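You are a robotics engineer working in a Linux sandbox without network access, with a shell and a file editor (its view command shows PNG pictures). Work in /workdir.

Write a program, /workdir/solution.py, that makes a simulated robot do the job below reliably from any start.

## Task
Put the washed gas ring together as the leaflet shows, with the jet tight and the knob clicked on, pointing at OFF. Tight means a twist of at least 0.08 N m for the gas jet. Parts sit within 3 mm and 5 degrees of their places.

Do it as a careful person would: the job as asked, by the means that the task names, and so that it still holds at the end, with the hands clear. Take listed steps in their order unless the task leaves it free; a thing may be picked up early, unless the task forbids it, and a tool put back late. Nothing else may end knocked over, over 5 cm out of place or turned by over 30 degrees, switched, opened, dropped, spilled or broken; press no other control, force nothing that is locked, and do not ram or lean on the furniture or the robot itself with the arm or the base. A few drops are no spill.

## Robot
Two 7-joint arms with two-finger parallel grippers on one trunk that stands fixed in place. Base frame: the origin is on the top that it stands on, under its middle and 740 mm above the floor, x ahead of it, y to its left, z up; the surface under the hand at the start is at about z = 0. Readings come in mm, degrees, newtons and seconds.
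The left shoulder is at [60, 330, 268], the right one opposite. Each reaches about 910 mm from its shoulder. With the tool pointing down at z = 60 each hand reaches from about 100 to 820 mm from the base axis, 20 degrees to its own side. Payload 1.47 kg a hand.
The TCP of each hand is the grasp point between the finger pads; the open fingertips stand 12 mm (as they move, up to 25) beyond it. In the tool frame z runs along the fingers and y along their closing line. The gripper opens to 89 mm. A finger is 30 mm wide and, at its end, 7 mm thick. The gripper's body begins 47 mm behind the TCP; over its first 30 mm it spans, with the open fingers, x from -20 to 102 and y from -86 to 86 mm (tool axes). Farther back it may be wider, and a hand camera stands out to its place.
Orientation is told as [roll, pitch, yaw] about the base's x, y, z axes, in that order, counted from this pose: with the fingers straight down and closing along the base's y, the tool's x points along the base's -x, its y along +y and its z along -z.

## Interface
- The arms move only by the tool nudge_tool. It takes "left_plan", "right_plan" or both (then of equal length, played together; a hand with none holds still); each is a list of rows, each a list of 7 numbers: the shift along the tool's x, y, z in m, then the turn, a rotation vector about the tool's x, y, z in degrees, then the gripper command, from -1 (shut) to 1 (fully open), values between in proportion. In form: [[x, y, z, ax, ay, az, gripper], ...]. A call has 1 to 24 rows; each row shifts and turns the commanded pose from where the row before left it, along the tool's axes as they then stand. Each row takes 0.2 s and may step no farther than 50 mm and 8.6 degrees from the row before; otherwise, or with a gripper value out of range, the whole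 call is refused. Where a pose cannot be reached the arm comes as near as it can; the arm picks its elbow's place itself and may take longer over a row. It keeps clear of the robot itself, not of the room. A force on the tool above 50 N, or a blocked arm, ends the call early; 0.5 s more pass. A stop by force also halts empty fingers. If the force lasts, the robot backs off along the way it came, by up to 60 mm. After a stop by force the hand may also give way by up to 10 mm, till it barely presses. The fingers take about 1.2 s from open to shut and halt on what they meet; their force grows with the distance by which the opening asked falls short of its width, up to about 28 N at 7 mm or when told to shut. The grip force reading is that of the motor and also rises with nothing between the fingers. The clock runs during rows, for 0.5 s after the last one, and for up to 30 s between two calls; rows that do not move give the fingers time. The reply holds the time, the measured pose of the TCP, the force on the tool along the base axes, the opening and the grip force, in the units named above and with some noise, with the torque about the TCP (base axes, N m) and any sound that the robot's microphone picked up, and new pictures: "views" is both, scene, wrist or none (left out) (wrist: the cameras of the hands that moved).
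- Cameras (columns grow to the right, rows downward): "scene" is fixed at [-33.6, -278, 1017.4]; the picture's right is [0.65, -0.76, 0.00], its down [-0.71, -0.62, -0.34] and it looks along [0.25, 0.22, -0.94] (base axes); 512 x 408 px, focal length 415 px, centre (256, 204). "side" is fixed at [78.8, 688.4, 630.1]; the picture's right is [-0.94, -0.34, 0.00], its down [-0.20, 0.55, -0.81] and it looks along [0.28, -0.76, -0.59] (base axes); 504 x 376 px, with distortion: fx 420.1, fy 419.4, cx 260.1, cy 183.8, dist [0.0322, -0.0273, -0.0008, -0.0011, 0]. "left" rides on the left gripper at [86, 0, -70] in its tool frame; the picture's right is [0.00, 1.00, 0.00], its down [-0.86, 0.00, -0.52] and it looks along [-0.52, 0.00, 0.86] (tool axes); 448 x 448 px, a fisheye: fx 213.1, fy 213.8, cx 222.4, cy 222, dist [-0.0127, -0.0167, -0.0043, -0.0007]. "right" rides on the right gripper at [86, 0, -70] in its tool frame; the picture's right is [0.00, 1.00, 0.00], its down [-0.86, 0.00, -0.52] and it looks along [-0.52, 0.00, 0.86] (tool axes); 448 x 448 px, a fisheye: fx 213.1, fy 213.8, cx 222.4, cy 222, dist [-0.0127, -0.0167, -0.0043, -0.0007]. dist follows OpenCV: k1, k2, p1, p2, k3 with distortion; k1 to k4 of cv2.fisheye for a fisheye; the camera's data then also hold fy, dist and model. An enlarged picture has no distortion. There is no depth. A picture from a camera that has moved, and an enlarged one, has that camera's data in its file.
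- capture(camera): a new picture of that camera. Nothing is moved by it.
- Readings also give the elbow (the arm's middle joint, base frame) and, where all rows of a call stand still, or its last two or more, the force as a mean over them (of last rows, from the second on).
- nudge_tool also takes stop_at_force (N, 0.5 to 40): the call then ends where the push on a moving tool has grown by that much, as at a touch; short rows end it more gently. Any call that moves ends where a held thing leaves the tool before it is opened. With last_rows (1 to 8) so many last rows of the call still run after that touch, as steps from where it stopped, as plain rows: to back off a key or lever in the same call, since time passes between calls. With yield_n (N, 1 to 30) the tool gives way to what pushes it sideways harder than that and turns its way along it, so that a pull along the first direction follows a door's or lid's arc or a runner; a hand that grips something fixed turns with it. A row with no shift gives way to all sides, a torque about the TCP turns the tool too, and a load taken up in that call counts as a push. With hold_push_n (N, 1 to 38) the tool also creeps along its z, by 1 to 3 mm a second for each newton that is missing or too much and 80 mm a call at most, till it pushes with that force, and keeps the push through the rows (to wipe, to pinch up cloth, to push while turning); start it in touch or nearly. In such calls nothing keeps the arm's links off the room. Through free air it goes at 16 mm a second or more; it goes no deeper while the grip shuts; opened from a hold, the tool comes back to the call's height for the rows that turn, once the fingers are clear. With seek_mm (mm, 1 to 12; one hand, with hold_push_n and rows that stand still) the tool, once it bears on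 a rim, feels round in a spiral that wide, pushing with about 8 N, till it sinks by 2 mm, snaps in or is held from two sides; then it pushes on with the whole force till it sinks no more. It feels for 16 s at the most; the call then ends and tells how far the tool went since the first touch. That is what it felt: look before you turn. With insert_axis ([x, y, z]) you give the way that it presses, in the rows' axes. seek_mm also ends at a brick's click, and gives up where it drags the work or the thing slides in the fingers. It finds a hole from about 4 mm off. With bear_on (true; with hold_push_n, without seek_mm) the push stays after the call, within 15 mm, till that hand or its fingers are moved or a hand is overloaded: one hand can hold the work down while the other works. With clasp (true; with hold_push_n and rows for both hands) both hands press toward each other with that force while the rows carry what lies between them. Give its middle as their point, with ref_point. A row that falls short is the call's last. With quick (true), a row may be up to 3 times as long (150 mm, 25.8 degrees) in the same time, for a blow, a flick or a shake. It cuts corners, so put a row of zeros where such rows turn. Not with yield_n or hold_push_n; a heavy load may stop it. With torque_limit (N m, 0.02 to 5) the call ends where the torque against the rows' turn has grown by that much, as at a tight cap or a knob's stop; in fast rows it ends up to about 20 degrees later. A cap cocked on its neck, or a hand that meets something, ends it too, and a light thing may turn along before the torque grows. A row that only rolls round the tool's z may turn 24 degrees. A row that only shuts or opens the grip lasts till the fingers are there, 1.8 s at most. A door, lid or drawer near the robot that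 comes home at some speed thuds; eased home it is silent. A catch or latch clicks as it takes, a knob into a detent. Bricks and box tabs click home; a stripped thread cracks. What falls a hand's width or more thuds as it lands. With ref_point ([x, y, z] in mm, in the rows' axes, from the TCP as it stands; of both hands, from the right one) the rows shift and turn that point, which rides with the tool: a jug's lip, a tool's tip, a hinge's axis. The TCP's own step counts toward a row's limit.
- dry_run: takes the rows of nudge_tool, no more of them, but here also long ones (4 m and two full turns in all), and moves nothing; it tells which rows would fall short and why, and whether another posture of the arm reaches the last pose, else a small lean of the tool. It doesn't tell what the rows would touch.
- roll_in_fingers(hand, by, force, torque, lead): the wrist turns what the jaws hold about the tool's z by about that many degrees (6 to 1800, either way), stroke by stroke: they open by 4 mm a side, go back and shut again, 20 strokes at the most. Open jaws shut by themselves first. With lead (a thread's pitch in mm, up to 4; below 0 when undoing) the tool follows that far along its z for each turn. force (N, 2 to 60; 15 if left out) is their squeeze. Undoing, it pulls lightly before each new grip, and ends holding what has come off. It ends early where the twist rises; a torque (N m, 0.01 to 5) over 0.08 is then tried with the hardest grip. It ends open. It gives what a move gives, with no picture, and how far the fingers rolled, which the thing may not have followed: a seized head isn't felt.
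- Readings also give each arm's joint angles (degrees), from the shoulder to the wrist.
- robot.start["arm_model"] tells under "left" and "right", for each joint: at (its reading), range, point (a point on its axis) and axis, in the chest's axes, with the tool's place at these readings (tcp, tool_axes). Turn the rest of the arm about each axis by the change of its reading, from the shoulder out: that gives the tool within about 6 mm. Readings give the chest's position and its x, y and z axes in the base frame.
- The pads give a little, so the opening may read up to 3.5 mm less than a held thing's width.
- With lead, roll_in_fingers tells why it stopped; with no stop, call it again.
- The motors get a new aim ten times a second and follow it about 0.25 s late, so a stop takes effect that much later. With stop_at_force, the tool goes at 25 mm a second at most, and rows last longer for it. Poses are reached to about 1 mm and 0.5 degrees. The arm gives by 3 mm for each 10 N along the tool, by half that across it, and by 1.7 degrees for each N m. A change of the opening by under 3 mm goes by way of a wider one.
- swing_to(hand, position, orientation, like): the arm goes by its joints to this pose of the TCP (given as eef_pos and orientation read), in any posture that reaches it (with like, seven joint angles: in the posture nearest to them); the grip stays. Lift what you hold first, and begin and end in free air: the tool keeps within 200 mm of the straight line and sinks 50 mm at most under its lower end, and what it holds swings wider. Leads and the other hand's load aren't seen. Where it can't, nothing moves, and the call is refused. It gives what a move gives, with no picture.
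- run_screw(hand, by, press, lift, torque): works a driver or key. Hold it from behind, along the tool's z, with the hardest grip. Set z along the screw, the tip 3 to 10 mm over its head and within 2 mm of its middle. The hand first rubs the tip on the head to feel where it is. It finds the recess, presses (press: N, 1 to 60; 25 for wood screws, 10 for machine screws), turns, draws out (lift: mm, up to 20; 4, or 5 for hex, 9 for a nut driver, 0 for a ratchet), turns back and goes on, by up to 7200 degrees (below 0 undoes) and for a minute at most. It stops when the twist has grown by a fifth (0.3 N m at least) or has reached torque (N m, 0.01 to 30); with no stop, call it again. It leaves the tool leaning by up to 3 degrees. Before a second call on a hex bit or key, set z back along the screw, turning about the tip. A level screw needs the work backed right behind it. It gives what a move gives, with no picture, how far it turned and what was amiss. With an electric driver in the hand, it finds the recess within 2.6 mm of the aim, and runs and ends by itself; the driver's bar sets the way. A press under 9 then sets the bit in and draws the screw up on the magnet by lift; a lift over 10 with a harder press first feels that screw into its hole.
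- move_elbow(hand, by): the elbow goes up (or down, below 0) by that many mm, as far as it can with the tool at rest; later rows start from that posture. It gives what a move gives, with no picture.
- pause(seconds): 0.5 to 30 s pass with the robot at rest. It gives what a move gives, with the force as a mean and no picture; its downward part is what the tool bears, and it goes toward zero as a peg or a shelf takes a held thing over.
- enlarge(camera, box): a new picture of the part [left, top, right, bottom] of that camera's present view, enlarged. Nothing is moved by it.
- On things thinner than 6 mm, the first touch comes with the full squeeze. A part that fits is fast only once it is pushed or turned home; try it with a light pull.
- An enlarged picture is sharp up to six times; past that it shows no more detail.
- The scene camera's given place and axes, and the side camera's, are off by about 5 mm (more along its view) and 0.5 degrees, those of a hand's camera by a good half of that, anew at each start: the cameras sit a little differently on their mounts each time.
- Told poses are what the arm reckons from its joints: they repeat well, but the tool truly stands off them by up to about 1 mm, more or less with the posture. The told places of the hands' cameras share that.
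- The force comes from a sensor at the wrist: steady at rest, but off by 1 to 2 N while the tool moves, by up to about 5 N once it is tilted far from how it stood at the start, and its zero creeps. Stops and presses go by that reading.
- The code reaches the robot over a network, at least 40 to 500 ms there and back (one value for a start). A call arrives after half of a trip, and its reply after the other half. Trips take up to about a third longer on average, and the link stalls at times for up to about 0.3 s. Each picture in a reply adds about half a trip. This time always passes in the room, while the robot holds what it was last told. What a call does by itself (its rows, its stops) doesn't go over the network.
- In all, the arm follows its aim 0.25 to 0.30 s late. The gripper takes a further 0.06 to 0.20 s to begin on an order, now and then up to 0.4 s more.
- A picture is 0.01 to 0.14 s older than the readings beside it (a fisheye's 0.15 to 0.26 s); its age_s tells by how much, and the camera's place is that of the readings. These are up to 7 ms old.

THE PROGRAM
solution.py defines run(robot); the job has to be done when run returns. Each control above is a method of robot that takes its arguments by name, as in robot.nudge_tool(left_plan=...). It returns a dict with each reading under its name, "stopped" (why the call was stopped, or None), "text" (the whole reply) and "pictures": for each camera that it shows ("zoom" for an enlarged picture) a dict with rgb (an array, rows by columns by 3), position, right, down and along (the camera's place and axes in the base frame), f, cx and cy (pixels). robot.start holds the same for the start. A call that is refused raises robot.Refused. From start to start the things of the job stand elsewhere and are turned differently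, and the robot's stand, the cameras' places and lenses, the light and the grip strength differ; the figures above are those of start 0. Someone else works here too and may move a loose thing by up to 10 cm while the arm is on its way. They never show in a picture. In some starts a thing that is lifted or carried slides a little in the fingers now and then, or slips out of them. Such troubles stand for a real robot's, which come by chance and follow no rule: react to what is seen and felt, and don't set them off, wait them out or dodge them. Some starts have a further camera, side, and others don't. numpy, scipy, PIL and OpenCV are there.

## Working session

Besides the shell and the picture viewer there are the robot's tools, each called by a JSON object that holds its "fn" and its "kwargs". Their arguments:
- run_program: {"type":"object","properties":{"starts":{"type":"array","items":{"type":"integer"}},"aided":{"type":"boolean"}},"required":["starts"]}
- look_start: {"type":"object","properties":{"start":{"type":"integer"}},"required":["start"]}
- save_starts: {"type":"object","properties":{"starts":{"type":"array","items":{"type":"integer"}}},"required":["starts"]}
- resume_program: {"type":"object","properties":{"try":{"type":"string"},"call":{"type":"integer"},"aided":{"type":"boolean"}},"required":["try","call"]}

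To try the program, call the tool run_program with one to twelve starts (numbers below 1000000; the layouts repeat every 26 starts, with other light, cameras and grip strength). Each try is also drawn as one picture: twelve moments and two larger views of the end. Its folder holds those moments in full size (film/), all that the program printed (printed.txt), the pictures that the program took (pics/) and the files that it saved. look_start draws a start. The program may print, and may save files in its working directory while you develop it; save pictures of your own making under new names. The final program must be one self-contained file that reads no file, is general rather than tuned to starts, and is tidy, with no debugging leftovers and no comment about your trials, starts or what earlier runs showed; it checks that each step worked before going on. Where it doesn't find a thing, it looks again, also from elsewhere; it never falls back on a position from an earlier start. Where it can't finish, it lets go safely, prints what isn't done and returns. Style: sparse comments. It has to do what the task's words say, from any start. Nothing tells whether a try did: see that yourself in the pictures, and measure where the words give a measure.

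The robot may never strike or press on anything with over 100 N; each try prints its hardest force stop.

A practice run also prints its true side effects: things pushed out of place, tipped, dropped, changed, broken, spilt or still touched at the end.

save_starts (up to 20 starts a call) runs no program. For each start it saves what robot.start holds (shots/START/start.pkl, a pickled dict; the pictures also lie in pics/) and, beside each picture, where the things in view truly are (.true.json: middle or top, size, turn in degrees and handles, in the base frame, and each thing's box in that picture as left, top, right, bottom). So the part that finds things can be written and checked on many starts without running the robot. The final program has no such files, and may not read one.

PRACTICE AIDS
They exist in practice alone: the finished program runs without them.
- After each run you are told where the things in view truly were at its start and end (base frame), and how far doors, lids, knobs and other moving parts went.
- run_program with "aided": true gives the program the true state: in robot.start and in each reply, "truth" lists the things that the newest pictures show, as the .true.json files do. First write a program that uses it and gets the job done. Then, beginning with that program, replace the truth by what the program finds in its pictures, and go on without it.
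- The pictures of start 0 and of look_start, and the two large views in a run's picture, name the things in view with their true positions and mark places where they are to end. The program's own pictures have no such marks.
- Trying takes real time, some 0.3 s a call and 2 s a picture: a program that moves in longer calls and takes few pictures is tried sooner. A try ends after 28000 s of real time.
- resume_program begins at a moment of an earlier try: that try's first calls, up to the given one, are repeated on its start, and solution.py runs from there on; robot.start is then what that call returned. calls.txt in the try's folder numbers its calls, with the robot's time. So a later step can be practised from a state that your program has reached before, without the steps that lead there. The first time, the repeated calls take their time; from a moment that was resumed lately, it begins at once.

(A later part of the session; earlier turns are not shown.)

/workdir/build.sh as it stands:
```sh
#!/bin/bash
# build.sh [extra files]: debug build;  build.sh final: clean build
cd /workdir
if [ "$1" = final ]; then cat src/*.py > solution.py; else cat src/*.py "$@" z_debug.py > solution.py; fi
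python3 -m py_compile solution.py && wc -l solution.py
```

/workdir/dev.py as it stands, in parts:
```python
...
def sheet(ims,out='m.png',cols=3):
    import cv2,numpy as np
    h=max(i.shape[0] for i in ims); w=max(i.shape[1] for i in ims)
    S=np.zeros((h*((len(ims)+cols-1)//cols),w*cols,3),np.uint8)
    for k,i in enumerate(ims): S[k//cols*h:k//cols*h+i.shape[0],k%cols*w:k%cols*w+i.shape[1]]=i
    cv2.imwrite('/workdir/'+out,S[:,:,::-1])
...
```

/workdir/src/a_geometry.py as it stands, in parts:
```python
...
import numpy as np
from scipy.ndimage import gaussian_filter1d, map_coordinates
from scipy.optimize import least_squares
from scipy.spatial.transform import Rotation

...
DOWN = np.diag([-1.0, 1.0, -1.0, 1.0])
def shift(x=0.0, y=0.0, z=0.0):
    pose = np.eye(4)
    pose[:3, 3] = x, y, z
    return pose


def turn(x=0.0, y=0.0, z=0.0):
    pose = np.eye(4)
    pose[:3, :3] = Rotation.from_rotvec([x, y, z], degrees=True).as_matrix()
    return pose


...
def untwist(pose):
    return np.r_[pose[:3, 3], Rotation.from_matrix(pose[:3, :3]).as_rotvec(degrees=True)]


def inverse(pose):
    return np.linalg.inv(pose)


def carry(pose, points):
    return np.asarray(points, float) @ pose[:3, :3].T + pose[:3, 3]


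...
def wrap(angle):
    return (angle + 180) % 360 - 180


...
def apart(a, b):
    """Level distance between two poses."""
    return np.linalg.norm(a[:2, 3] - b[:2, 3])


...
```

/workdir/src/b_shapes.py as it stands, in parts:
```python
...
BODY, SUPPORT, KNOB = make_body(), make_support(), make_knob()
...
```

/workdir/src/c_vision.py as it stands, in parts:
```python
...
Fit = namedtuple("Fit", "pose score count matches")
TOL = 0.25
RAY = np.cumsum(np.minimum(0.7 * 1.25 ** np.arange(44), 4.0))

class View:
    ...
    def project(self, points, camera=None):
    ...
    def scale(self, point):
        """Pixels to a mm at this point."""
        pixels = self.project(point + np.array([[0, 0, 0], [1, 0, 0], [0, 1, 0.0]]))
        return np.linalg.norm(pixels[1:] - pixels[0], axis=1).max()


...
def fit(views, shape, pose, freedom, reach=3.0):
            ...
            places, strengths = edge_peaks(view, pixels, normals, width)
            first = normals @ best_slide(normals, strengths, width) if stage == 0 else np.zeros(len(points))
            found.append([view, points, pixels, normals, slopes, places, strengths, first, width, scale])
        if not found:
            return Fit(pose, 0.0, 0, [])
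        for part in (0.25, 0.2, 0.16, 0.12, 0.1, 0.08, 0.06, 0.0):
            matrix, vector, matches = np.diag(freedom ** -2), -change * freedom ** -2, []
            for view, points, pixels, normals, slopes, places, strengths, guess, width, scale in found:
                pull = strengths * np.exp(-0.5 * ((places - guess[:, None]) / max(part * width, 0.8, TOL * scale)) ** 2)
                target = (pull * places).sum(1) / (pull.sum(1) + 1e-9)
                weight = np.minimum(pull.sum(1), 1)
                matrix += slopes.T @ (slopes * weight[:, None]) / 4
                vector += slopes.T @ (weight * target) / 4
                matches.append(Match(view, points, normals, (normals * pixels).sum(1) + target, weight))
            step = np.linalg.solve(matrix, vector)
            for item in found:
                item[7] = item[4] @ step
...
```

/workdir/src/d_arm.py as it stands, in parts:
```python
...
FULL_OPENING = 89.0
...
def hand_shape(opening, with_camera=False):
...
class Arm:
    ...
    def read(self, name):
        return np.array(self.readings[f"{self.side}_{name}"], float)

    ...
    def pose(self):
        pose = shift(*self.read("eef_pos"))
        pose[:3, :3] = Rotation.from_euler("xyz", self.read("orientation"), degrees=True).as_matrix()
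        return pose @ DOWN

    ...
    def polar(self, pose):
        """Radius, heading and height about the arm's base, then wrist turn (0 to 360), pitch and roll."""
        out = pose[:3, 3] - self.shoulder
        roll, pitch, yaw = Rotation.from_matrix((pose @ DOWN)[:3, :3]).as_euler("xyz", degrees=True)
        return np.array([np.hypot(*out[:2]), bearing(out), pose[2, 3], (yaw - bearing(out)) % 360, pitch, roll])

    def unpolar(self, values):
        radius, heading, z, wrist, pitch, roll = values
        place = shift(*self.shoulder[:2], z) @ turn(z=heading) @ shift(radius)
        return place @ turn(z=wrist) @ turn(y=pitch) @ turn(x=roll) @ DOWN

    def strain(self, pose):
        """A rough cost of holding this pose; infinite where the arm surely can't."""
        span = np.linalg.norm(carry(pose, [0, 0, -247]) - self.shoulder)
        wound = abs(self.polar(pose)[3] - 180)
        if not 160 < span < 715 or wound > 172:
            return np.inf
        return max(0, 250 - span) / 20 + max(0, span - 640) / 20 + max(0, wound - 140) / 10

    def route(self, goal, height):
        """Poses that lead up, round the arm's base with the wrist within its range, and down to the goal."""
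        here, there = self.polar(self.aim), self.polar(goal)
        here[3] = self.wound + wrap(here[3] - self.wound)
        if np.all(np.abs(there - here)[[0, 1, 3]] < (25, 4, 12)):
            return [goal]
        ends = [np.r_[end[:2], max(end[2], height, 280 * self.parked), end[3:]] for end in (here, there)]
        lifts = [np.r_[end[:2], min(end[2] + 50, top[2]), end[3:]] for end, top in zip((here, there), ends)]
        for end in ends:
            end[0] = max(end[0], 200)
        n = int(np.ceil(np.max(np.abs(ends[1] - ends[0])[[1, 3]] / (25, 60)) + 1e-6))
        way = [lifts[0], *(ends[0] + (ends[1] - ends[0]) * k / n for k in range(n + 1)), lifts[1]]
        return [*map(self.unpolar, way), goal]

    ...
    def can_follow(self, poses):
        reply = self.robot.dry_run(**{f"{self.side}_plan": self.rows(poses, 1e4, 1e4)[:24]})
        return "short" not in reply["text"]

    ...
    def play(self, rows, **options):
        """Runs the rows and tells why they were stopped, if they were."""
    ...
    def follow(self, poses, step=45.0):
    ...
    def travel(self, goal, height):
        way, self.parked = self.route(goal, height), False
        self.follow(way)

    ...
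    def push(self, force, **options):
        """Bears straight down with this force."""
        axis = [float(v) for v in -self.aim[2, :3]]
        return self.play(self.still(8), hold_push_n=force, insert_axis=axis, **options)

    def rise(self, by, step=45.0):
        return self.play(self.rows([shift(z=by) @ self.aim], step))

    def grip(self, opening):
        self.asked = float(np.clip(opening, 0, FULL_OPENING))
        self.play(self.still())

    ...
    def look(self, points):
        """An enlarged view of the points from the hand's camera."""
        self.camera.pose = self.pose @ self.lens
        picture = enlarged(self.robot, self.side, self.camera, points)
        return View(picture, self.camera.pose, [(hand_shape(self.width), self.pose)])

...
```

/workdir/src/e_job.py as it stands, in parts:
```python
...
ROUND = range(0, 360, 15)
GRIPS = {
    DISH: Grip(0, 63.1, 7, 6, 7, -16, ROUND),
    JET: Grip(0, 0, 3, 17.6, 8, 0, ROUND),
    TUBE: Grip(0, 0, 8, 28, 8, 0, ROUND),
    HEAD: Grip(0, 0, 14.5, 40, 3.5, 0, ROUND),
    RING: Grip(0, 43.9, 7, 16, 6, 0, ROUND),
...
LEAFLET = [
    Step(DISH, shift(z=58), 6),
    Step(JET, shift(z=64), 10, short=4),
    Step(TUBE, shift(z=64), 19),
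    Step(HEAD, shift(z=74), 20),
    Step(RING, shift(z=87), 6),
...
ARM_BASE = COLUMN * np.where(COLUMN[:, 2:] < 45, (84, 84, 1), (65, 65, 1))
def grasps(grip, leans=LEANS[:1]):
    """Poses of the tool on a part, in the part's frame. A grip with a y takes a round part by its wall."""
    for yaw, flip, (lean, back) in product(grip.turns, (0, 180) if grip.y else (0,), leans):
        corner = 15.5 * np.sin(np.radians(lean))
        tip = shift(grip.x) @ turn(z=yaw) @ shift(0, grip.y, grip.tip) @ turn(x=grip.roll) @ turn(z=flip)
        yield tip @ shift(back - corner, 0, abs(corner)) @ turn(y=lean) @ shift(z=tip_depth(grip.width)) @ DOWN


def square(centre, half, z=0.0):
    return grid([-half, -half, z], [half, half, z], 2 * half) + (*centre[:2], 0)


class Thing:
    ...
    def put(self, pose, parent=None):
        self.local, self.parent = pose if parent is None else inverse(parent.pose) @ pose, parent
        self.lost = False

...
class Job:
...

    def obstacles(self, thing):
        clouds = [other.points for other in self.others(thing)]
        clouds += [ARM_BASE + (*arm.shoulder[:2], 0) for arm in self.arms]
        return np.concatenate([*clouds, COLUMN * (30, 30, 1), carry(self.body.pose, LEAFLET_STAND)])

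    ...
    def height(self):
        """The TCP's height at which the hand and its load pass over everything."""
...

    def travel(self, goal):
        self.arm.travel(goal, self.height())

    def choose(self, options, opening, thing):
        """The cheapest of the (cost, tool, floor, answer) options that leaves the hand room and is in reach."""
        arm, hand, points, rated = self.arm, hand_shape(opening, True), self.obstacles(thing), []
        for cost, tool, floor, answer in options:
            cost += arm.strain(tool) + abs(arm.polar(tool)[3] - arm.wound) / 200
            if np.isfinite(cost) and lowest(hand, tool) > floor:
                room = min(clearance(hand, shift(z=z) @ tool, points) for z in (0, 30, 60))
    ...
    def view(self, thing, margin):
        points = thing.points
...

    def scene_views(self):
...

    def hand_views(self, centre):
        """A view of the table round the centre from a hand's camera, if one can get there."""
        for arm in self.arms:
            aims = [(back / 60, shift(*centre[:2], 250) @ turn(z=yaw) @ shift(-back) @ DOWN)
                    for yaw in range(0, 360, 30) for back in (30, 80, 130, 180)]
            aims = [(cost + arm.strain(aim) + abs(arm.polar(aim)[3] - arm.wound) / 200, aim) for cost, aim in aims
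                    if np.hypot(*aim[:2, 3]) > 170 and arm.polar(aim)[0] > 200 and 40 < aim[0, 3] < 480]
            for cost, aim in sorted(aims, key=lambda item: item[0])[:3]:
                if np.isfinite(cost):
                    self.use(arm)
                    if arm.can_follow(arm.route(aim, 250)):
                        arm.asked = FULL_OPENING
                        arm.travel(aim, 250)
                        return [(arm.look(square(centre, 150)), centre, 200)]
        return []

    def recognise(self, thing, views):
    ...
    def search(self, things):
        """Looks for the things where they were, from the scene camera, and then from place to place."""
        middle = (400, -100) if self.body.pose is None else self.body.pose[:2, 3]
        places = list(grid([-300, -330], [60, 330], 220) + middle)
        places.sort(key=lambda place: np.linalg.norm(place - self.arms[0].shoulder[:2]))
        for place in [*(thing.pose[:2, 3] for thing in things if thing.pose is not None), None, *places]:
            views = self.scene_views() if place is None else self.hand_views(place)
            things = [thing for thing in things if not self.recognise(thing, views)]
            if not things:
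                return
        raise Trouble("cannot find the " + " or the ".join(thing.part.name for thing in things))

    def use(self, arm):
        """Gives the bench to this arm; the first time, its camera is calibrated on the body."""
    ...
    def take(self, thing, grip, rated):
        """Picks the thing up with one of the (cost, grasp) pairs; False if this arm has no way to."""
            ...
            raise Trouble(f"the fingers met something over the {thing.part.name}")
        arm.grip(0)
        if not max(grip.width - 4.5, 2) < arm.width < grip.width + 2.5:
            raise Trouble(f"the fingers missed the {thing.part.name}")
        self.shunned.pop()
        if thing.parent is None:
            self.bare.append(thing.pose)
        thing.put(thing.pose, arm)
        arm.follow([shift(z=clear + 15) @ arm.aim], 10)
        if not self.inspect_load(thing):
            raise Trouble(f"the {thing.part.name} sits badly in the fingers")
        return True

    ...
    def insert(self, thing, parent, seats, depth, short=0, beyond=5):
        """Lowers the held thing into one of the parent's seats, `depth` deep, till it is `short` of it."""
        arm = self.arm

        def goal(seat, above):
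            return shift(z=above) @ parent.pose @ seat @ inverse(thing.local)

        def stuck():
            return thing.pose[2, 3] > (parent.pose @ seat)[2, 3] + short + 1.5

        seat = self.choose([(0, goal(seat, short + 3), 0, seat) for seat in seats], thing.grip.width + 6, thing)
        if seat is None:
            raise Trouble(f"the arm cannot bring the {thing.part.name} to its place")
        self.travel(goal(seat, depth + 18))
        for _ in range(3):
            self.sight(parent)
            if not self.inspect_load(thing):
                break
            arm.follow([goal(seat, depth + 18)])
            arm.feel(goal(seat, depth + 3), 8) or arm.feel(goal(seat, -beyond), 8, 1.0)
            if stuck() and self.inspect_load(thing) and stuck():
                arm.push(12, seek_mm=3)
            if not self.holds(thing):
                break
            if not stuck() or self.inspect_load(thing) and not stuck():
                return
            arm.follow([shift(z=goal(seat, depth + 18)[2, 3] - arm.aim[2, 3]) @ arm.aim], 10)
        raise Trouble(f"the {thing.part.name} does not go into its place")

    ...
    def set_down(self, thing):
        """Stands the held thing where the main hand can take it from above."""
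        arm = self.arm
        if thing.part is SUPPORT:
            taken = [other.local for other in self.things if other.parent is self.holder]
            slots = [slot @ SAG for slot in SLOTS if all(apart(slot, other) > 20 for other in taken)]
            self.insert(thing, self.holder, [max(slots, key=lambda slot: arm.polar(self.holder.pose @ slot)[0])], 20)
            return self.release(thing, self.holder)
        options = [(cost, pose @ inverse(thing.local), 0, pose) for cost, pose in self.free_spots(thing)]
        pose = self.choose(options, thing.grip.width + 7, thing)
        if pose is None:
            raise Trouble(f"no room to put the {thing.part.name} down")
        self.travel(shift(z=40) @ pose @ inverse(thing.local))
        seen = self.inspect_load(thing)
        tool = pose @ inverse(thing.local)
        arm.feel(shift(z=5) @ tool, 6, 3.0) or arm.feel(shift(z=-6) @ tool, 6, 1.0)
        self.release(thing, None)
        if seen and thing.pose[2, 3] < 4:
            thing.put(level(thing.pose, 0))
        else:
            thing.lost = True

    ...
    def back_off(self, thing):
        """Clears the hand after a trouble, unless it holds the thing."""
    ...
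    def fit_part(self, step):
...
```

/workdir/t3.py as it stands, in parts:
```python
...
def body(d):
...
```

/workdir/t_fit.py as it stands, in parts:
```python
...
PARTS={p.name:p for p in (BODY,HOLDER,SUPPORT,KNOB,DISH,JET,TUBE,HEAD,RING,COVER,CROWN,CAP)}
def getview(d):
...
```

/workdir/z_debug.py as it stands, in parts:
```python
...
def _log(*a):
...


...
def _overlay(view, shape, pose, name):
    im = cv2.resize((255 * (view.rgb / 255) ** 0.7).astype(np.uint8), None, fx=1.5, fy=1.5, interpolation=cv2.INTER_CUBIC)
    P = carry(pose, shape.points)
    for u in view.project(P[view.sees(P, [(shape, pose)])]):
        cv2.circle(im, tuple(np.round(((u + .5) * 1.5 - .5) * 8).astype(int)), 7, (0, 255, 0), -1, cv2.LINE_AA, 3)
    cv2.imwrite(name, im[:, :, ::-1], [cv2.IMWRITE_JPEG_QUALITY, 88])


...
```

```bash
cd /workdir && python3 - <<'EOF'
p='src/c_vision.py'; s=open(p).read()
s=s.replace("TOL = 0.25\n","").replace("TOL * scale","0.2 * scale")
open(p,'w').write(s)
p='src/a_geometry.py'; s=open(p).read()
s=s.replace("from scipy.ndimage import gaussian_filter1d, map_coordinates","from scipy.ndimage import gaussian_filter1d, map_coordinates, maximum_filter1d")
s=s.replace("from scipy.spatial.transform","from scipy.spatial import cKDTree\nfrom scipy.spatial.transform")
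open(p,'w').write(s)
p='src/d_arm.py'; s=open(p).read()
s=s.replace('''    def route(self, goal, height):
        """Poses that lead up, round the arm's base with the wrist within its range, and down to the goal."""
        here, there = self.polar(self.aim), self.polar(goal)
        here[3] = self.wound + wrap(here[3] - self.wound)
''','''    def ends(self, goal):
        here, there = self.polar(self.aim), self.polar(goal)
        here[3] = self.wound + wrap(here[3] - self.wound)
        return here, there

    def low_route(self, goal, load, obstacles):
        """Poses on which the hand and its load (points about the TCP) just clear what lies under them."""
        here, there = self.ends(goal)
        n = int(max(apart(self.aim, goal) / 25, np.abs(there - here)[3:].max() / 15, 1))
        way = np.linspace(here, there, n + 1)
        ground = np.zeros((500, 500), np.float32)
        np.maximum.at(ground, tuple((obstacles[:, :2] // 5).astype(int).T), obstacles[:, 2])
        ground = cv2.dilate(np.roll(ground, 250, (0, 1)), cv2.getStructuringElement(cv2.MORPH_ELLIPSE, (7, 7)))
        moving = np.r_[load, hand_shape(self.width, True).hull]
        for values in way:
            points = carry(self.unpolar(values), moving)
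            values[2] += 8 + (ground[tuple((points[:, :2] // 5).astype(int).T + 250)] - points[:, 2]).max()
        way[:, 2] = maximum_filter1d(way[:, 2], 3)
        way[-1, 2] = max(way[-1, 2], there[2])
        return [*map(self.unpolar, way), goal]

    def route(self, goal, height):
        """Poses that lead up, round the arm's base with the wrist within its range, and down to the goal."""
        here, there = self.ends(goal)
''')
s=s.replace('''        reply = self.robot.dry_run(**{f"{self.side}_plan": self.rows(poses, 1e4, 1e4)[:24]})''','''        some = [poses[k] for k in np.unique(np.linspace(0, len(poses) - 1, 24).round().astype(int))]
        reply = self.robot.dry_run(**{f"{self.side}_plan": self.rows(some, 1e4, 1e4)})''')
open(p,'w').write(s)
p='src/e_job.py'; s=open(p).read()
s=s.replace('''    def travel(self, goal):
        self.arm.travel(goal, self.height())
''','''    def travel(self, goal):
        self.arm.travel(goal, self.height())

    def bring(self, thing, goal):
        """Carries the held thing low, so that it doesn't fall far if it slips."""
        arm = self.arm
        way = arm.low_route(goal, carry(thing.local, thing.part.hull), np.concatenate(self.clouds(thing)))
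        arm.follow(way if arm.can_follow(way) else arm.route(goal, self.height()))
''')
s=s.replace('''    def obstacles(self, thing):
        clouds = [other.points for other in self.others(thing)]
        clouds += [ARM_BASE''','''    def clouds(self, thing):
        return [other.points for other in self.others(thing)]

    def obstacles(self, thing):
        clouds = self.clouds(thing) + [ARM_BASE''')
s=s.replace("        self.travel(goal(seat, depth + 18))\n","        self.bring(thing, goal(seat, depth + 18))\n")
s=s.replace("        self.travel(shift(z=40) @ pose @ inverse(thing.local))\n","        self.bring(thing, shift(z=12) @ pose @ inverse(thing.local))\n")
s=s.replace("arm.follow([shift(z=clear + 15) @ arm.aim], 10)","arm.follow([shift(z=30 if thing.part is SUPPORT else 10) @ arm.aim], 10)")
s=s.replace('''                arm.push(12, seek_mm=3)
''','''                arm.push(12, seek_mm=3)
                if beyond < 0:
                    arm.rise(max(goal(seat, short)[2, 3] - arm.aim[2, 3], 0))
''')
s=s.replace('''    def hand_views(self, centre):
        """A view of the table round the centre from a hand's camera, if one can get there."""
        for arm in self.arms:
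            aims = [(back / 60, shift(*centre[:2], 250) @ turn(z=yaw) @ shift(-back) @ DOWN)
                    for yaw in range(0, 360, 30) for back in (30, 80, 130, 180)]
            aims = [(cost + arm.strain(aim) + abs(arm.polar(aim)[3] - arm.wound) / 200, aim) for cost, aim in aims
                    if np.hypot(*aim[:2, 3]) > 170 and arm.polar(aim)[0] > 200 and 40 < aim[0, 3] < 480]
            for cost, aim in sorted(aims, key=lambda item: item[0])[:3]:
                if np.isfinite(cost):
                    self.use(arm)
                    if arm.can_follow(arm.route(aim, 250)):
                        arm.asked = FULL_OPENING
                        arm.travel(aim, 250)
                        return [(arm.look(square(centre, 150)), centre, 200)]
        return []
''','''    def hand_views(self, centre, count=1, half=150):
        """Views of the table round the centre from a hand's camera, each from another side."""
        views = []
        for arm in self.arms:
            aims = [(back / 60, shift(*centre[:2], 250) @ turn(z=yaw) @ shift(-back) @ DOWN)
                    for yaw in range(0, 360, 30) for back in (30, 80, 130, 180)]
            aims = [(cost + arm.strain(aim) + abs(arm.polar(aim)[3] - arm.wound) / 200, aim) for cost, aim in aims
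                    if np.hypot(*aim[:2, 3]) > 170 and arm.polar(aim)[0] > 200 and 40 < aim[0, 3] < 480]
            for cost, aim in sorted(aims, key=lambda item: item[0]):
                if np.isfinite(cost) and all(apart(aim @ arm.lens, view.pose) > 140 for view in views):
                    if arm is not self.arm or arm.parked:
                        self.use(arm)
                    if arm.can_follow(arm.route(aim, 250)):
                        arm.asked = FULL_OPENING
                        arm.travel(aim, 250)
                        views.append(arm.look(square(centre, half)))
                if len(views) == count:
                    return views
        return views
''')
s=s.replace("views = self.scene_views() if place is None else self.hand_views(place)","views = self.scene_views() if place is None else [(view, place, 200) for view in self.hand_views(place)]")
open(p,'w').write(s)
EOF
sed -i 's/P = carry(pose, shape.points)$/pass/; s/for u in view.project(P\[view.sees(P, \[(shape, pose)\])\]):/for u in view.edges(shape, pose)[1]:/' z_debug.py
cat > x.py <<'EOF'
import random, pickle
def _viewdata(v):
    return dict(rgb=v.rgb.astype(np.float16), pose=v.pose, focal=v.focal, centre=v.centre, hiding=[(s.name, p) for s, p in v.hiding], width=89)
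def _work(job):
    job.search([job.body])
    job.arms.sort(key=lambda arm: np.linalg.norm(arm.shoulder[:2] - job.body.pose[:2, 3]))
    job.use(job.arms[0])
    job.search([t for t in job.things if t.lost])
    rng = random.Random(int(job.body.pose[0, 3] * 1000))
    k = rng.choice([0, 1, 1, 2, 3, 4, 6, 8])
    for step in LEAFLET[:k]:
        job.fit_part(step)
    arm = job.arm; n = 0; used = []
    for step in LEAFLET[k:]:
        thing = max([t for t in job.things if t.part is step.part and t not in used], key=lambda t: arm.polar(t.pose)[0]); used.append(thing)
        try:
            job.use(job.arms[0])
            if not job.take(thing, GRIPS[step.part], [(0, g) for g in grasps(GRIPS[step.part])]): continue
            goals = [shift(z=step.depth + 18) @ job.body.pose @ step.seat @ turn(z=a) @ inverse(thing.local) for a in (ROUND if GRIPS[step.part].turns is ROUND else (0,))]
            goal = job.choose([(0, g, 0, g) for g in goals], 40, thing)
            if goal is None: goal = goals[0]
            way = arm.low_route(goal, carry(thing.local, thing.part.hull), np.concatenate(job.clouds(thing)))
            if not arm.can_follow(way): way = arm.route(goal, job.height()); _log("HIGH ROUTE")
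            rows = arm.rows(way)
            cut = rng.randrange(len(rows) // 2, len(rows)) if step.part is not SUPPORT else rng.randrange(0, len(rows))
            cut = max(cut - 2, 0)
            open_ = 2 * (arm.width + 5) / 89 - 1
            rows = [r if i < cut else r[:6] + [open_] for i, r in enumerate(rows)][:cut + 5]
            arm.asked = arm.width + 5
            arm.play(rows + [[0] * 6 + [open_]] * 2)
            thing.put(thing.pose)
            at = thing.pose
            arm.rise(40); arm.grip(89)
            thing.local = None
            views = job.hand_views(at[:2, 3], 3)
            truth = job.robot.capture(camera="right")["truth"] + job.robot.capture(camera="scene")["truth"]
            truth = [t for t in truth if t["name"] == thing.part.name]
            pickle.dump(dict(name=thing.part.name, at=at, views=[_viewdata(v) for v in views], truth=truth, body=job.body.pose,
                             others=[(t.part.name, t.pose) for t in job.others(thing)]), open(f"drop{n:02d}.pkl", "wb")); n += 1
            _log("DROP", thing.part.name, untwist(at)[:3], [(t["centre"], t["tilt"]) for t in truth])
            known = [t.pose[:2, 3] for t in job.others(thing) if t.part is thing.part]
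            c = max(truth, key=lambda t: min([np.linalg.norm(k - t["centre"][:2]) for k in known] + [99]))
            thing.local = shift(*c["centre"][:2], c["foot_top_z"][0] if "foot_top_z" in c else 0); thing.lost = False
        except Trouble as e:
            job.back_off(thing)
            for t in job.things: t.lost = False
Job.work = _work
EOF
./build.sh x.py
```

```text
1444 solution.py
```

{"fn": "run_program", "kwargs": {"starts": [1030,1018,1029,1037,1038,1031,1016,1025], "aided": true}}

```text
start 1030: the program ran to its end; ended at 467 s after 326 calls; force stops 0; side effects: none; picture: runs/026_start1030/film.png
truly, at the start (base frame, mm): spill dish middle [444.0, 38.0, 10.0], turned -93.0 degrees; mixing tube middle [156.0, -160.0, 15.0], turned 25.0 degrees; burner head middle [446.0, -359.0, 12.0], turned -86.0 degrees; flame ring middle [283.0, 7.0, 6.0], turned 8.0 degrees; ring cover middle [306.0, -368.0, 7.0], turned -86.0 degrees; inner crown middle [62.0, -177.0, 8.0], turned 58.0 degrees; flame cap middle [152.0, -250.0, 8.0], turned 170.0 degrees; pot support middle [295.0, -479.0, 47.0], turned -93.0 degrees; pot support middle [341.0, -481.0, 47.0], turned -93.0 degrees; pot support middle [387.0, -483.0, 47.0], turned -93.0 degrees; pot support middle [433.0, -485.0, 47.0], turned -93.0 degrees; gas jet middle [94.0, -96.0, 10.0], turned -126.0 degrees; gas knob middle [175.0, 41.0, 13.0], turned -164.0 degrees; leaflet middle [634.0, -175.0, 133.0], turned -90.0 degrees; blue draining holder middle [364.0, -486.0, 16.0], turned -93.0 degrees; gas ring body middle [402.0, -175.0, 38.0], turned -90.0 degrees
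truly, at the end (base frame, mm): spill dish middle [412.0, -176.0, 68.0], turned 167.0 degrees; mixing tube middle [290.0, -134.0, 73.0], turned 8.0 degrees; burner head middle [470.0, -377.0, 12.0], turned -73.0 degrees; flame ring middle [409.0, -26.0, 34.0], turned -22.0 degrees; ring cover middle [371.0, -333.0, 7.0], turned -62.0 degrees; inner crown middle [62.0, -177.0, 8.0], turned 58.0 degrees; flame cap middle [152.0, -250.0, 8.0], turned 170.0 degrees; pot support middle [334.0, -379.0, 17.0], turned -153.0 degrees; pot support middle [413.0, -353.0, 12.0], turned -63.0 degrees; pot support middle [393.0, -479.0, 56.0], turned -92.0 degrees; pot support middle [499.0, -314.0, 5.0], turned 87.0 degrees; gas jet middle [230.0, -28.0, 9.0], turned 148.0 degrees; gas knob middle [229.0, -89.0, 13.0], turned -18.0 degrees; blue roasting pan middle [380.0, 565.0, 26.0], turned -90.0 degrees; salt grinding ring middle [113.0, -717.0, 8.0], turned -90.0 degrees; mill spindle middle [188.0, -797.0, 88.0], turned -90.0 degrees
The gas ring is together.

start 1018: the program ran to its end; ended at 431 s after 325 calls; force stops 0; side effects: none; picture: runs/026_start1018/film.png
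truly, at the start (base frame, mm): spill dish middle [440.0, 154.0, 10.0], turned -98.0 degrees; mixing tube middle [94.0, -231.0, 15.0], turned -29.0 degrees; burner head middle [457.0, -255.0, 12.0], turned -82.0 degrees; flame ring middle [264.0, 213.0, 6.0], turned 160.0 degrees; ring cover middle [316.0, -265.0, 7.0], turned -90.0 degrees; inner crown middle [140.0, -145.0, 8.0], turned -24.0 degrees; flame cap middle [193.0, -36.0, 8.0], turned 158.0 degrees; pot support middle [246.0, -376.0, 47.0], turned -87.0 degrees; pot support middle [292.0, -374.0, 47.0], turned -87.0 degrees; pot support middle [338.0, -372.0, 47.0], turned -87.0 degrees; pot support middle [384.0, -369.0, 47.0], turned -87.0 degrees; gas jet middle [172.0, 50.0, 10.0], turned -151.0 degrees; gas knob middle [103.0, 82.0, 13.0], turned 40.0 degrees; gas ring body middle [402.0, -75.0, 38.0], turned -90.0 degrees; leaflet middle [634.0, -75.0, 133.0], turned -90.0 degrees; foil-wrapped potato middle [343.0, 354.0, 24.0], turned 12.0 degrees
truly, at the end (base frame, mm): spill dish middle [413.0, -74.0, 68.0], turned -144.0 degrees; mixing tube middle [94.0, -231.0, 15.0], turned -29.0 degrees; burner head middle [451.0, -231.0, 12.0], turned -52.0 degrees; flame ring middle [369.0, 82.0, 6.0], turned 136.0 degrees; ring cover middle [316.0, -265.0, 7.0], turned -91.0 degrees; inner crown middle [287.0, -76.0, 71.0], turned -71.0 degrees; flame cap middle [181.0, -32.0, 8.0], turned 30.0 degrees; pot support middle [246.0, -376.0, 47.0], turned -87.0 degrees; pot support middle [404.0, -310.0, 12.0], turned -40.0 degrees; pot support middle [388.0, -285.0, 13.0], turned -105.0 degrees; pot support middle [391.0, -362.0, 54.0], turned -86.0 degrees; gas jet middle [258.0, 33.0, 9.0],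 turned -94.0 degrees; gas knob middle [238.0, 27.0, 21.0], turned -18.0 degrees; blue roasting pan middle [380.0, 665.0, 26.0], turned -90.0 degrees; mill spindle middle [188.0, -697.0, 88.0], turned -90.0 degrees; foil-wrapped potato middle [343.0, 440.0, 24.0], turned 6.0 degrees
The gas ring is together.

start 1029: the program ran to its end; ended at 531 s after 333 calls; force stops 0; side effects: none; picture: runs/026_start1029/film.png
truly, at the start (base frame, mm): spill dish middle [425.0, 56.0, 10.0], turned -1.0 degrees; mixing tube middle [148.0, 11.0, 15.0], turned 58.0 degrees; burner head middle [438.0, -376.0, 12.0], turned 174.0 degrees; flame ring middle [259.0, 58.0, 6.0], turned 148.0 degrees; ring cover middle [304.0, -367.0, 7.0], turned -83.0 degrees; inner crown middle [198.0, -253.0, 8.0], turned -137.0 degrees; flame cap middle [87.0, -208.0, 8.0], turned 22.0 degrees; pot support middle [256.0, -486.0, 47.0], turned -92.0 degrees; pot support middle [302.0, -488.0, 47.0], turned -92.0 degrees; pot support middle [348.0, -489.0, 47.0], turned -92.0 degrees; pot support middle [394.0, -491.0, 47.0], turned -92.0 degrees; gas jet middle [181.0, -68.0, 10.0], turned 151.0 degrees; gas knob middle [82.0, -84.0, 13.0], turned -140.0 degrees; blue draining holder middle [325.0, -492.0, 16.0], turned -92.0 degrees; gas ring body middle [402.0, -175.0, 38.0], turned -90.0 degrees; mill collar middle [313.0, -617.0, 10.0], turned -90.0 degrees
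truly, at the end (base frame, mm): spill dish middle [412.0, -174.0, 68.0], turned -17.0 degrees; mixing tube middle [413.0, -175.0, 79.0], turned 1.0 degrees; burner head middle [413.0, -175.0, 86.0], turned -160.0 degrees; flame ring middle [370.0, -42.0, 39.0], turned 140.0 degrees; ring cover middle [360.0, -333.0, 7.0], turned -51.0 degrees; inner crown middle [198.0, -253.0, 8.0], turned -137.0 degrees; flame cap middle [87.0, -208.0, 8.0], turned 22.0 degrees; pot support middle [257.0, -486.0, 47.0], turned -92.0 degrees; pot support middle [399.0, -375.0, 11.0], turned -85.0 degrees; pot support middle [445.0, -321.0, 5.0], turned -179.0 degrees; pot support middle [461.0, -349.0, 5.0], turned -2.0 degrees; gas jet middle [412.0, -175.0, 74.0], turned 122.0 degrees; gas knob middle [225.0, -138.0, 13.0], turned -100.0 degrees; blue roasting pan middle [380.0, 565.0, 26.0], turned -90.0 degrees; salt grinding ring middle [113.0, -717.0, 8.0], turned -90.0 degrees; mill spindle middle [188.0, -797.0, 88.0], turned -90.0 degrees
The gas ring is together.

start 1037: the program ran to its end; ended at 442 s after 336 calls; force stops 0; side effects: none; picture: runs/026_start1037/film.png
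truly, at the start (base frame, mm): spill dish middle [448.0, 178.0, 10.0], turned -95.0 degrees; mixing tube middle [155.0, -248.0, 15.0], turned -48.0 degrees; burner head middle [464.0, -203.0, 12.0], turned -83.0 degrees; flame ring middle [274.0, 196.0, 6.0], turned -111.0 degrees; ring cover middle [306.0, -209.0, 7.0], turned -99.0 degrees; inner crown middle [160.0, -63.0, 8.0], turned 81.0 degrees; flame cap middle [174.0, -155.0, 8.0], turned -46.0 degrees; pot support middle [234.0, -342.0, 47.0], turned -81.0 degrees; pot support middle [280.0, -335.0, 47.0], turned -81.0 degrees; pot support middle [325.0, -328.0, 47.0], turned -81.0 degrees; pot support middle [371.0, -321.0, 47.0], turned -81.0 degrees; gas jet middle [164.0, 122.0, 10.0], turned -105.0 degrees; gas knob middle [116.0, 198.0, 13.0], turned -24.0 degrees; gas ring body middle [402.0, -25.0, 38.0], turned -90.0 degrees; foil-wrapped potato middle [343.0, 404.0, 24.0], turned 12.0 degrees; leaflet middle [636.0, -2.0, 133.0], turned -90.0 degrees
truly, at the end (base frame, mm): spill dish middle [413.0, -25.0, 68.0], turned -156.0 degrees; mixing tube middle [155.0, -248.0, 15.0], turned -48.0 degrees; burner head middle [457.0, -182.0, 12.0], turned -56.0 degrees; flame ring middle [346.0, 136.0, 6.0], turned -126.0 degrees; ring cover middle [401.0, -58.0, 82.0], turned -86.0 degrees; inner crown middle [198.0, -27.0, 8.0], turned 140.0 degrees; flame cap middle [329.0, -24.0, 71.0], turned 7.0 degrees; pot support middle [235.0, -339.0, 56.0], turned -81.0 degrees; pot support middle [279.0, -335.0, 46.0], turned -81.0 degrees; pot support middle [397.0, -237.0, 8.0], turned -9.0 degrees; pot support middle [437.0, -125.0, 66.0], turned -1.0 degrees; gas jet middle [384.0, 4.0, 72.0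], turned -138.0 degrees; gas knob middle [116.0, 198.0, 13.0], turned -24.0 degrees; foil-wrapped potato middle [343.0, 490.0, 24.0], turned 6.0 degrees; mill spindle middle [188.0, -647.0, 88.0], turned -90.0 degrees; blue roasting pan middle [380.0, 715.0, 26.0], turned -90.0 degrees
The gas ring is together.

start 1038: the program ran to its end; ended at 567 s after 404 calls; force stops 0; side effects: none; picture: runs/026_start1038/film.png
truly, at the start (base frame, mm): spill dish middle [446.0, 95.0, 10.0], turned 176.0 degrees; mixing tube middle [207.0, -451.0, 15.0], turned 167.0 degrees; burner head middle [408.0, -327.0, 12.0], turned -94.0 degrees; flame ring middle [269.0, 149.0, 6.0], turned 168.0 degrees; ring cover middle [268.0, -312.0, 7.0], turned -81.0 degrees; inner crown middle [174.0, 35.0, 8.0], turned 4.0 degrees; flame cap middle [212.0, -177.0, 8.0], turned -81.0 degrees; pot support middle [316.0, -438.0, 47.0], turned -89.0 degrees; pot support middle [362.0, -437.0, 47.0], turned -89.0 degrees; pot support middle [408.0, -436.0, 47.0], turned -89.0 degrees; pot support middle [454.0, -435.0, 47.0], turned -89.0 degrees; gas jet middle [151.0, -83.0, 10.0], turned -64.0 degrees; gas knob middle [107.0, 42.0, 13.0], turned -146.0 degrees; gas ring body middle [402.0, -125.0, 38.0], turned -90.0 degrees; blue draining holder middle [385.0, -440.0, 16.0], turned -89.0 degrees; leaflet middle [634.0, -125.0, 133.0], turned -90.0 degrees
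truly, at the end (base frame, mm): spill dish middle [435.0, 48.0, 10.0], turned 173.0 degrees; mixing tube middle [342.0, -389.0, 14.0], turned -86.0 degrees; burner head middle [424.0, -278.0, 13.0], turned -73.0 degrees; flame ring middle [407.0, -42.0, 73.0], turned 144.0 degrees; ring cover middle [421.0, -148.0, 68.0], turned -50.0 degrees; inner crown middle [329.0, -39.0, 75.0], turned -18.0 degrees; flame cap middle [418.0, -156.0, 68.0], turned -87.0 degrees; pot support middle [393.0, -321.0, 24.0], turned -119.0 degrees; pot support middle [379.0, -336.0, 5.0], turned -107.0 degrees; pot support middle [480.0, -277.0, 5.0], turned -28.0 degrees; pot support middle [473.0, -121.0, 77.0], turned 4.0 degrees; gas jet middle [258.0, -68.0, 9.0], turned -91.0 degrees; gas knob middle [187.0, 3.0, 13.0], turned -127.0 degrees; blue roasting pan middle [380.0, 615.0, 26.0], turned -90.0 degrees; mill spindle middle [188.0, -747.0, 88.0], turned -90.0 degrees; salt grinding ring middle [113.0, -667.0, 8.0], turned -90.0 degrees
The gas ring is together.

start 1031: the program ran to its end; ended at 490 s after 371 calls; force stops 0; side effects: none; picture: runs/026_start1031/film.png
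truly, at the start (base frame, mm): spill dish middle [438.0, 176.0, 10.0], turned -96.0 degrees; mixing tube middle [105.0, -109.0, 15.0], turned 166.0 degrees; burner head middle [507.0, -324.0, 12.0], turned -66.0 degrees; flame ring middle [279.0, 224.0, 6.0], turned -100.0 degrees; ring cover middle [293.0, -207.0, 7.0], turned -83.0 degrees; inner crown middle [88.0, -226.0, 8.0], turned 13.0 degrees; flame cap middle [175.0, -136.0, 8.0], turned 24.0 degrees; pot support middle [247.0, -343.0, 47.0], turned -85.0 degrees; pot support middle [292.0, -339.0, 47.0], turned -85.0 degrees; pot support middle [338.0, -335.0, 47.0], turned -85.0 degrees; pot support middle [384.0, -331.0, 47.0], turned -85.0 degrees; gas jet middle [207.0, 108.0, 10.0], turned 98.0 degrees; gas knob middle [110.0, 42.0, 13.0], turned 23.0 degrees; gas ring body middle [402.0, -25.0, 38.0], turned -90.0 degrees; foil-wrapped potato middle [343.0, 404.0, 24.0], turned 12.0 degrees; leaflet middle [634.0, -25.0, 133.0], turned -90.0 degrees
truly, at the end (base frame, mm): spill dish middle [412.0, -25.0, 68.0], turned -111.0 degrees; mixing tube middle [211.0, -32.0, 15.0], turned 161.0 degrees; burner head middle [481.0, -218.0, 12.0], turned -67.0 degrees; flame ring middle [281.0, 279.0, 6.0], turned -100.0 degrees; ring cover middle [392.0, -97.0, 82.0], turned -73.0 degrees; inner crown middle [88.0, -226.0, 8.0], turned 13.0 degrees; flame cap middle [210.0, -84.0, 8.0], turned -162.0 degrees; pot support middle [423.0, -195.0, 18.0], turned -169.0 degrees; pot support middle [394.0, -104.0, 72.0], turned 69.0 degrees; pot support middle [395.0, -235.0, 5.0], turned -105.0 degrees; pot support middle [509.0, -183.0, 5.0], turned 84.0 degrees; gas jet middle [393.0, -2.0, 72.0],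 turned 69.0 degrees; gas knob middle [275.0, -9.0, 71.0], turned -74.0 degrees; foil-wrapped potato middle [343.0, 490.0, 24.0], turned 6.0 degrees; mill spindle middle [188.0, -647.0, 88.0], turned -90.0 degrees; blue roasting pan middle [380.0, 715.0, 26.0], turned -90.0 degrees
The gas ring is together.

start 1016: the program ran to its end; ended at 537 s after 398 calls; force stops 0; side effects: none; picture: runs/026_start1016/film.png
truly, at the start (base frame, mm): spill dish middle [445.0, 131.0, 10.0], turned -85.0 degrees; mixing tube middle [213.0, -132.0, 15.0], turned -84.0 degrees; burner head middle [451.0, -268.0, 12.0], turned -70.0 degrees; flame ring middle [283.0, 155.0, 6.0], turned -91.0 degrees; ring cover middle [254.0, -276.0, 7.0], turned -103.0 degrees; inner crown middle [175.0, 144.0, 8.0], turned 38.0 degrees; flame cap middle [83.0, -66.0, 8.0], turned 99.0 degrees; pot support middle [292.0, -394.0, 47.0], turned -88.0 degrees; pot support middle [338.0, -393.0, 47.0], turned -88.0 degrees; pot support middle [384.0, -392.0, 47.0], turned -88.0 degrees; pot support middle [430.0, -390.0, 47.0], turned -88.0 degrees; gas jet middle [157.0, 7.0, 10.0], turned -40.0 degrees; gas knob middle [191.0, 67.0, 13.0], turned -97.0 degrees; gas ring body middle [402.0, -75.0, 38.0], turned -90.0 degrees; leaflet middle [634.0, -75.0, 133.0], turned -90.0 degrees; blue draining holder middle [361.0, -396.0, 16.0], turned -88.0 degrees
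truly, at the end (base frame, mm): spill dish middle [412.0, -74.0, 68.0], turned -100.0 degrees; mixing tube middle [311.0, -102.0, 73.0], turned -92.0 degrees; burner head middle [439.0, -163.0, 76.0], turned -55.0 degrees; flame ring middle [375.0, 87.0, 6.0], turned -105.0 degrees; ring cover middle [324.0, -241.0, 7.0], turned -50.0 degrees; inner crown middle [286.0, 84.0, 8.0], turned 15.0 degrees; flame cap middle [372.0, -55.0, 72.0], turned 61.0 degrees; pot support middle [339.0, -270.0, 15.0], turned -149.0 degrees; pot support middle [378.0, -273.0, 16.0], turned -52.0 degrees; pot support middle [384.0, -391.0, 46.0], turned -88.0 degrees; pot support middle [549.0, -219.0, 32.0], turned -90.0 degrees; gas jet middle [269.0, -4.0, 68.0], turned -50.0 degrees; gas knob middle [250.0, 55.0, 13.0], turned -97.0 degrees; blue roasting pan middle [380.0, 665.0, 26.0], turned -90.0 degrees; mill spindle middle [188.0, -697.0, 88.0], turned -90.0 degrees; foil-wrapped potato middle [343.0, 440.0, 24.0], turned 6.0 degrees
The gas ring is together.

start 1025: the program ran to its end; ended at 617 s after 359 calls; force stops 0; side effects: none; picture: runs/026_start1025/film.png
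truly, at the start (base frame, mm): spill dish middle [401.0, 62.0, 10.0], turned -65.0 degrees; mixing tube middle [248.0, -351.0, 15.0], turned 39.0 degrees; burner head middle [433.0, -356.0, 12.0], turned -97.0 degrees; flame ring middle [225.0, 125.0, 6.0], turned 8.0 degrees; ring cover middle [99.0, -462.0, 7.0], turned -91.0 degrees; inner crown middle [153.0, -243.0, 8.0], turned 126.0 degrees; flame cap middle [108.0, -79.0, 8.0], turned 11.0 degrees; pot support middle [364.0, -483.0, 47.0], turned -85.0 degrees; pot support middle [410.0, -479.0, 47.0], turned -85.0 degrees; pot support middle [455.0, -476.0, 47.0], turned -85.0 degrees; pot support middle [501.0, -472.0, 47.0], turned -85.0 degrees; gas jet middle [219.0, -210.0, 10.0], turned 114.0 degrees; gas knob middle [237.0, 5.0, 13.0], turned -63.0 degrees; clear mill barrel middle [328.0, -703.0, 35.0], turned -90.0 degrees; mill spindle middle [188.0, -797.0, 88.0], turned -90.0 degrees; white mill head middle [218.0, -623.0, 17.0], turned -90.0 degrees
truly, at the end (base frame, mm): spill dish middle [413.0, -174.0, 68.0], turned -140.0 degrees; mixing tube middle [412.0, -176.0, 79.0], turned 24.0 degrees; burner head middle [413.0, -175.0, 86.0], turned -67.0 degrees; flame ring middle [374.0, -38.0, 38.0], turned -16.0 degrees; ring cover middle [337.0, -408.0, 10.0], turned -59.0 degrees; inner crown middle [153.0, -243.0, 8.0], turned 126.0 degrees; flame cap middle [298.0, -91.0, 66.0], turned -20.0 degrees; pot support middle [404.0, -331.0, 5.0], turned -138.0 degrees; pot support middle [410.0, -479.0, 46.0], turned -85.0 degrees; pot support middle [456.0, -475.0, 46.0], turned -85.0 degrees; pot support middle [541.0, -288.0, 29.0], turned -165.0 degrees; gas jet middle [412.0, -175.0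, 74.0], turned 54.0 degrees; gas knob middle [294.0, -132.0, 77.0], turned -75.0 degrees; blue roasting pan middle [380.0, 565.0, 26.0], turned -90.0 degrees; salt grinding ring middle [113.0, -717.0, 8.0], turned -90.0 degrees; mill spindle middle [188.0, -797.0, 88.0], turned -90.0 degrees
The gas ring is together.
```

```bash
cd /workdir
cp x.py x_drop.py; grep -c "HIGH ROUTE" runs/026*/log.txt | tr '\n' ' '; grep -h "TROUBLE in take" runs/026*/log.txt | cut -c13- | sort | uniq -c; cat > t_drop.py <<'EOF'
from t_fit import *
def load(f):
    d=pickle.load(open(f,'rb')); d['views']=[getview(v) for v in d['views']]
    d['part']=PARTS[d['name']]; d['others']=[(PARTS[n],p) for n,p in d['others']]
    known=[p[:2,3] for s,p in d['others'] if s is d['part']]
    d['t']=max(d['truth'],key=lambda t:min([np.linalg.norm(k-t['centre'][:2]) for k in known]+[99])) if d['truth'] else None
    return d
FILES=sorted(glob.glob('runs/026*/drop*.pkl'))
if __name__=='__main__':
    R=collections.defaultdict(list)
    for i,f in enumerate(FILES):
        d=load(f); t=d['t']
        R[d['name']].append(f"{i}:z{t['centre'][2]:.0f}/t{t.get('tilt',0)}/d{np.linalg.norm(d['at'][:2,3]-t['centre'][:2]):.0f}"+("" if len(d['views'])==3 else f"v{len(d['views'])}") if t else f"{i}:none")
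    for k,v in R.items(): print(k,*v)
EOF
python3 t_drop.py
```

```text
runs/026_start1016/log.txt:0 runs/026_start1018/log.txt:0 runs/026_start1025/log.txt:0 runs/026_start1029/log.txt:0 runs/026_start1030/log.txt:0 runs/026_start1031/log.txt:0 runs/026_start1037/log.txt:0 runs/026_start1038/log.txt:0       1  ! TROUBLE in take the burner head is not where it was
      1  ! TROUBLE in take the flame ring is not where it was
      1  ! TROUBLE in take the pot support has slipped out of the fingers
      1  ! TROUBLE in take the right arm did not arrive (stopped in row 5 (right hand): the held thing left the tool; the commanded pose is now the measured one)
gas jet 0:z68/t0/d132 12:z9/t90/d128 36:z9/t87/d113 45:z72/t0/d30 55:z72/t0/d40 65:z9/t87/d133
mixing tube 1:z73/t0/d105 37:z73/t0/d128 46:z15/t0/d141 66:z14/t90/d207
burner head 2:z76/t23/d88 13:z12/t0/d161 47:z12/t0/d126 56:z12/t0/d164 67:z12/t0/d159
flame ring 3:z6/t0/d167 14:z6/t0/d117 21:z38/t41/d142 29:z39/t43/d139 38:z34/t35/d149 57:z6/t0/d129 68:z74/t11/d83
ring cover 4:z7/t0/d109 22:z10/t5/d141 30:z38/t44/d140 39:z7/t0/d149 48:z83/t2/d68 58:z82/t3/d35 69:z68/t5/d23
inner crown 5:z8/t0/d126 15:z71/t14/d125 59:z8/t180/d185 70:z75/t24/d119
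flame cap 6:z72/t19/d46 16:z8/t180/d205 23:z66/t0/d142 49:z8/t180/d183 60:z71/t27/d83 71:z68/t20/d28
pot support 7:z32/t147/d186 8:z46/t2/d80 9:z16/t90/d110 10:z15/t99/d45 17:z54/t23/d14 18:z12/t77/d47 19:z47/t2/d175 24:z29/t90/d62 25:z46/t2/d83 26:z46/t2/d32 27:z5/t90/d56 31:z5/t90/d68 32:z5/t90/d32 33:z11/t90/d27 40:z5/t90/d82 41:z56/t17/d74 42:z12/t76/d41 43:z17/t90/d46 50:z8/t74/d103 51:z5/t90/d85 52:z71/t55/d118 53:z18/t90/d129 61:z66/t53/d88 62:z8/t78/d82 63:z56/t8/d61 72:z77/t90/d61 73:z20/t35/d61 74:z5/t90/d44 75:z5/t90/d138
gas knob 11:z13/t0/d139 20:z21/t41/d59 28:z77/t29/d44 34:z13/t0/d83 44:z13/t130/d70 54:z71/t0/d31 76:z13/t0/d99
spill dish 35:z83/t12/d9 64:z10/t0/d148
```

```bash
cd /workdir && cat > t_show.py <<'EOF'
from t_drop import *
ims=[]
for i in map(int,sys.argv[1:]):
    d=load(FILES[i])
    for v in d['views'][:2]:
        u=v.project(np.array(d['t']['centre'],float)); h=int(v.scale(np.array(d['t']['centre'],float))*max(d['t']['size'])*0.8)+8
        im=cv2.getRectSubPix((255*(v.rgb/255)**0.7).astype(np.uint8),(2*h,2*h),tuple(map(float,u)))
        im=cv2.resize(im,(260,260),interpolation=cv2.INTER_CUBIC); cv2.putText(im,f"{i} {h*2}px",(3,14),0,0.5,(0,255,0),1); ims.append(im)
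dev.sheet(ims,cols=6)
print(d['views'][0].size,d['views'][0].focal)
EOF
python3 t_show.py 59 5 16 49 21 3 44 66 12 7 52 1
```

```text
[448 448] [277.5 277.5]
```

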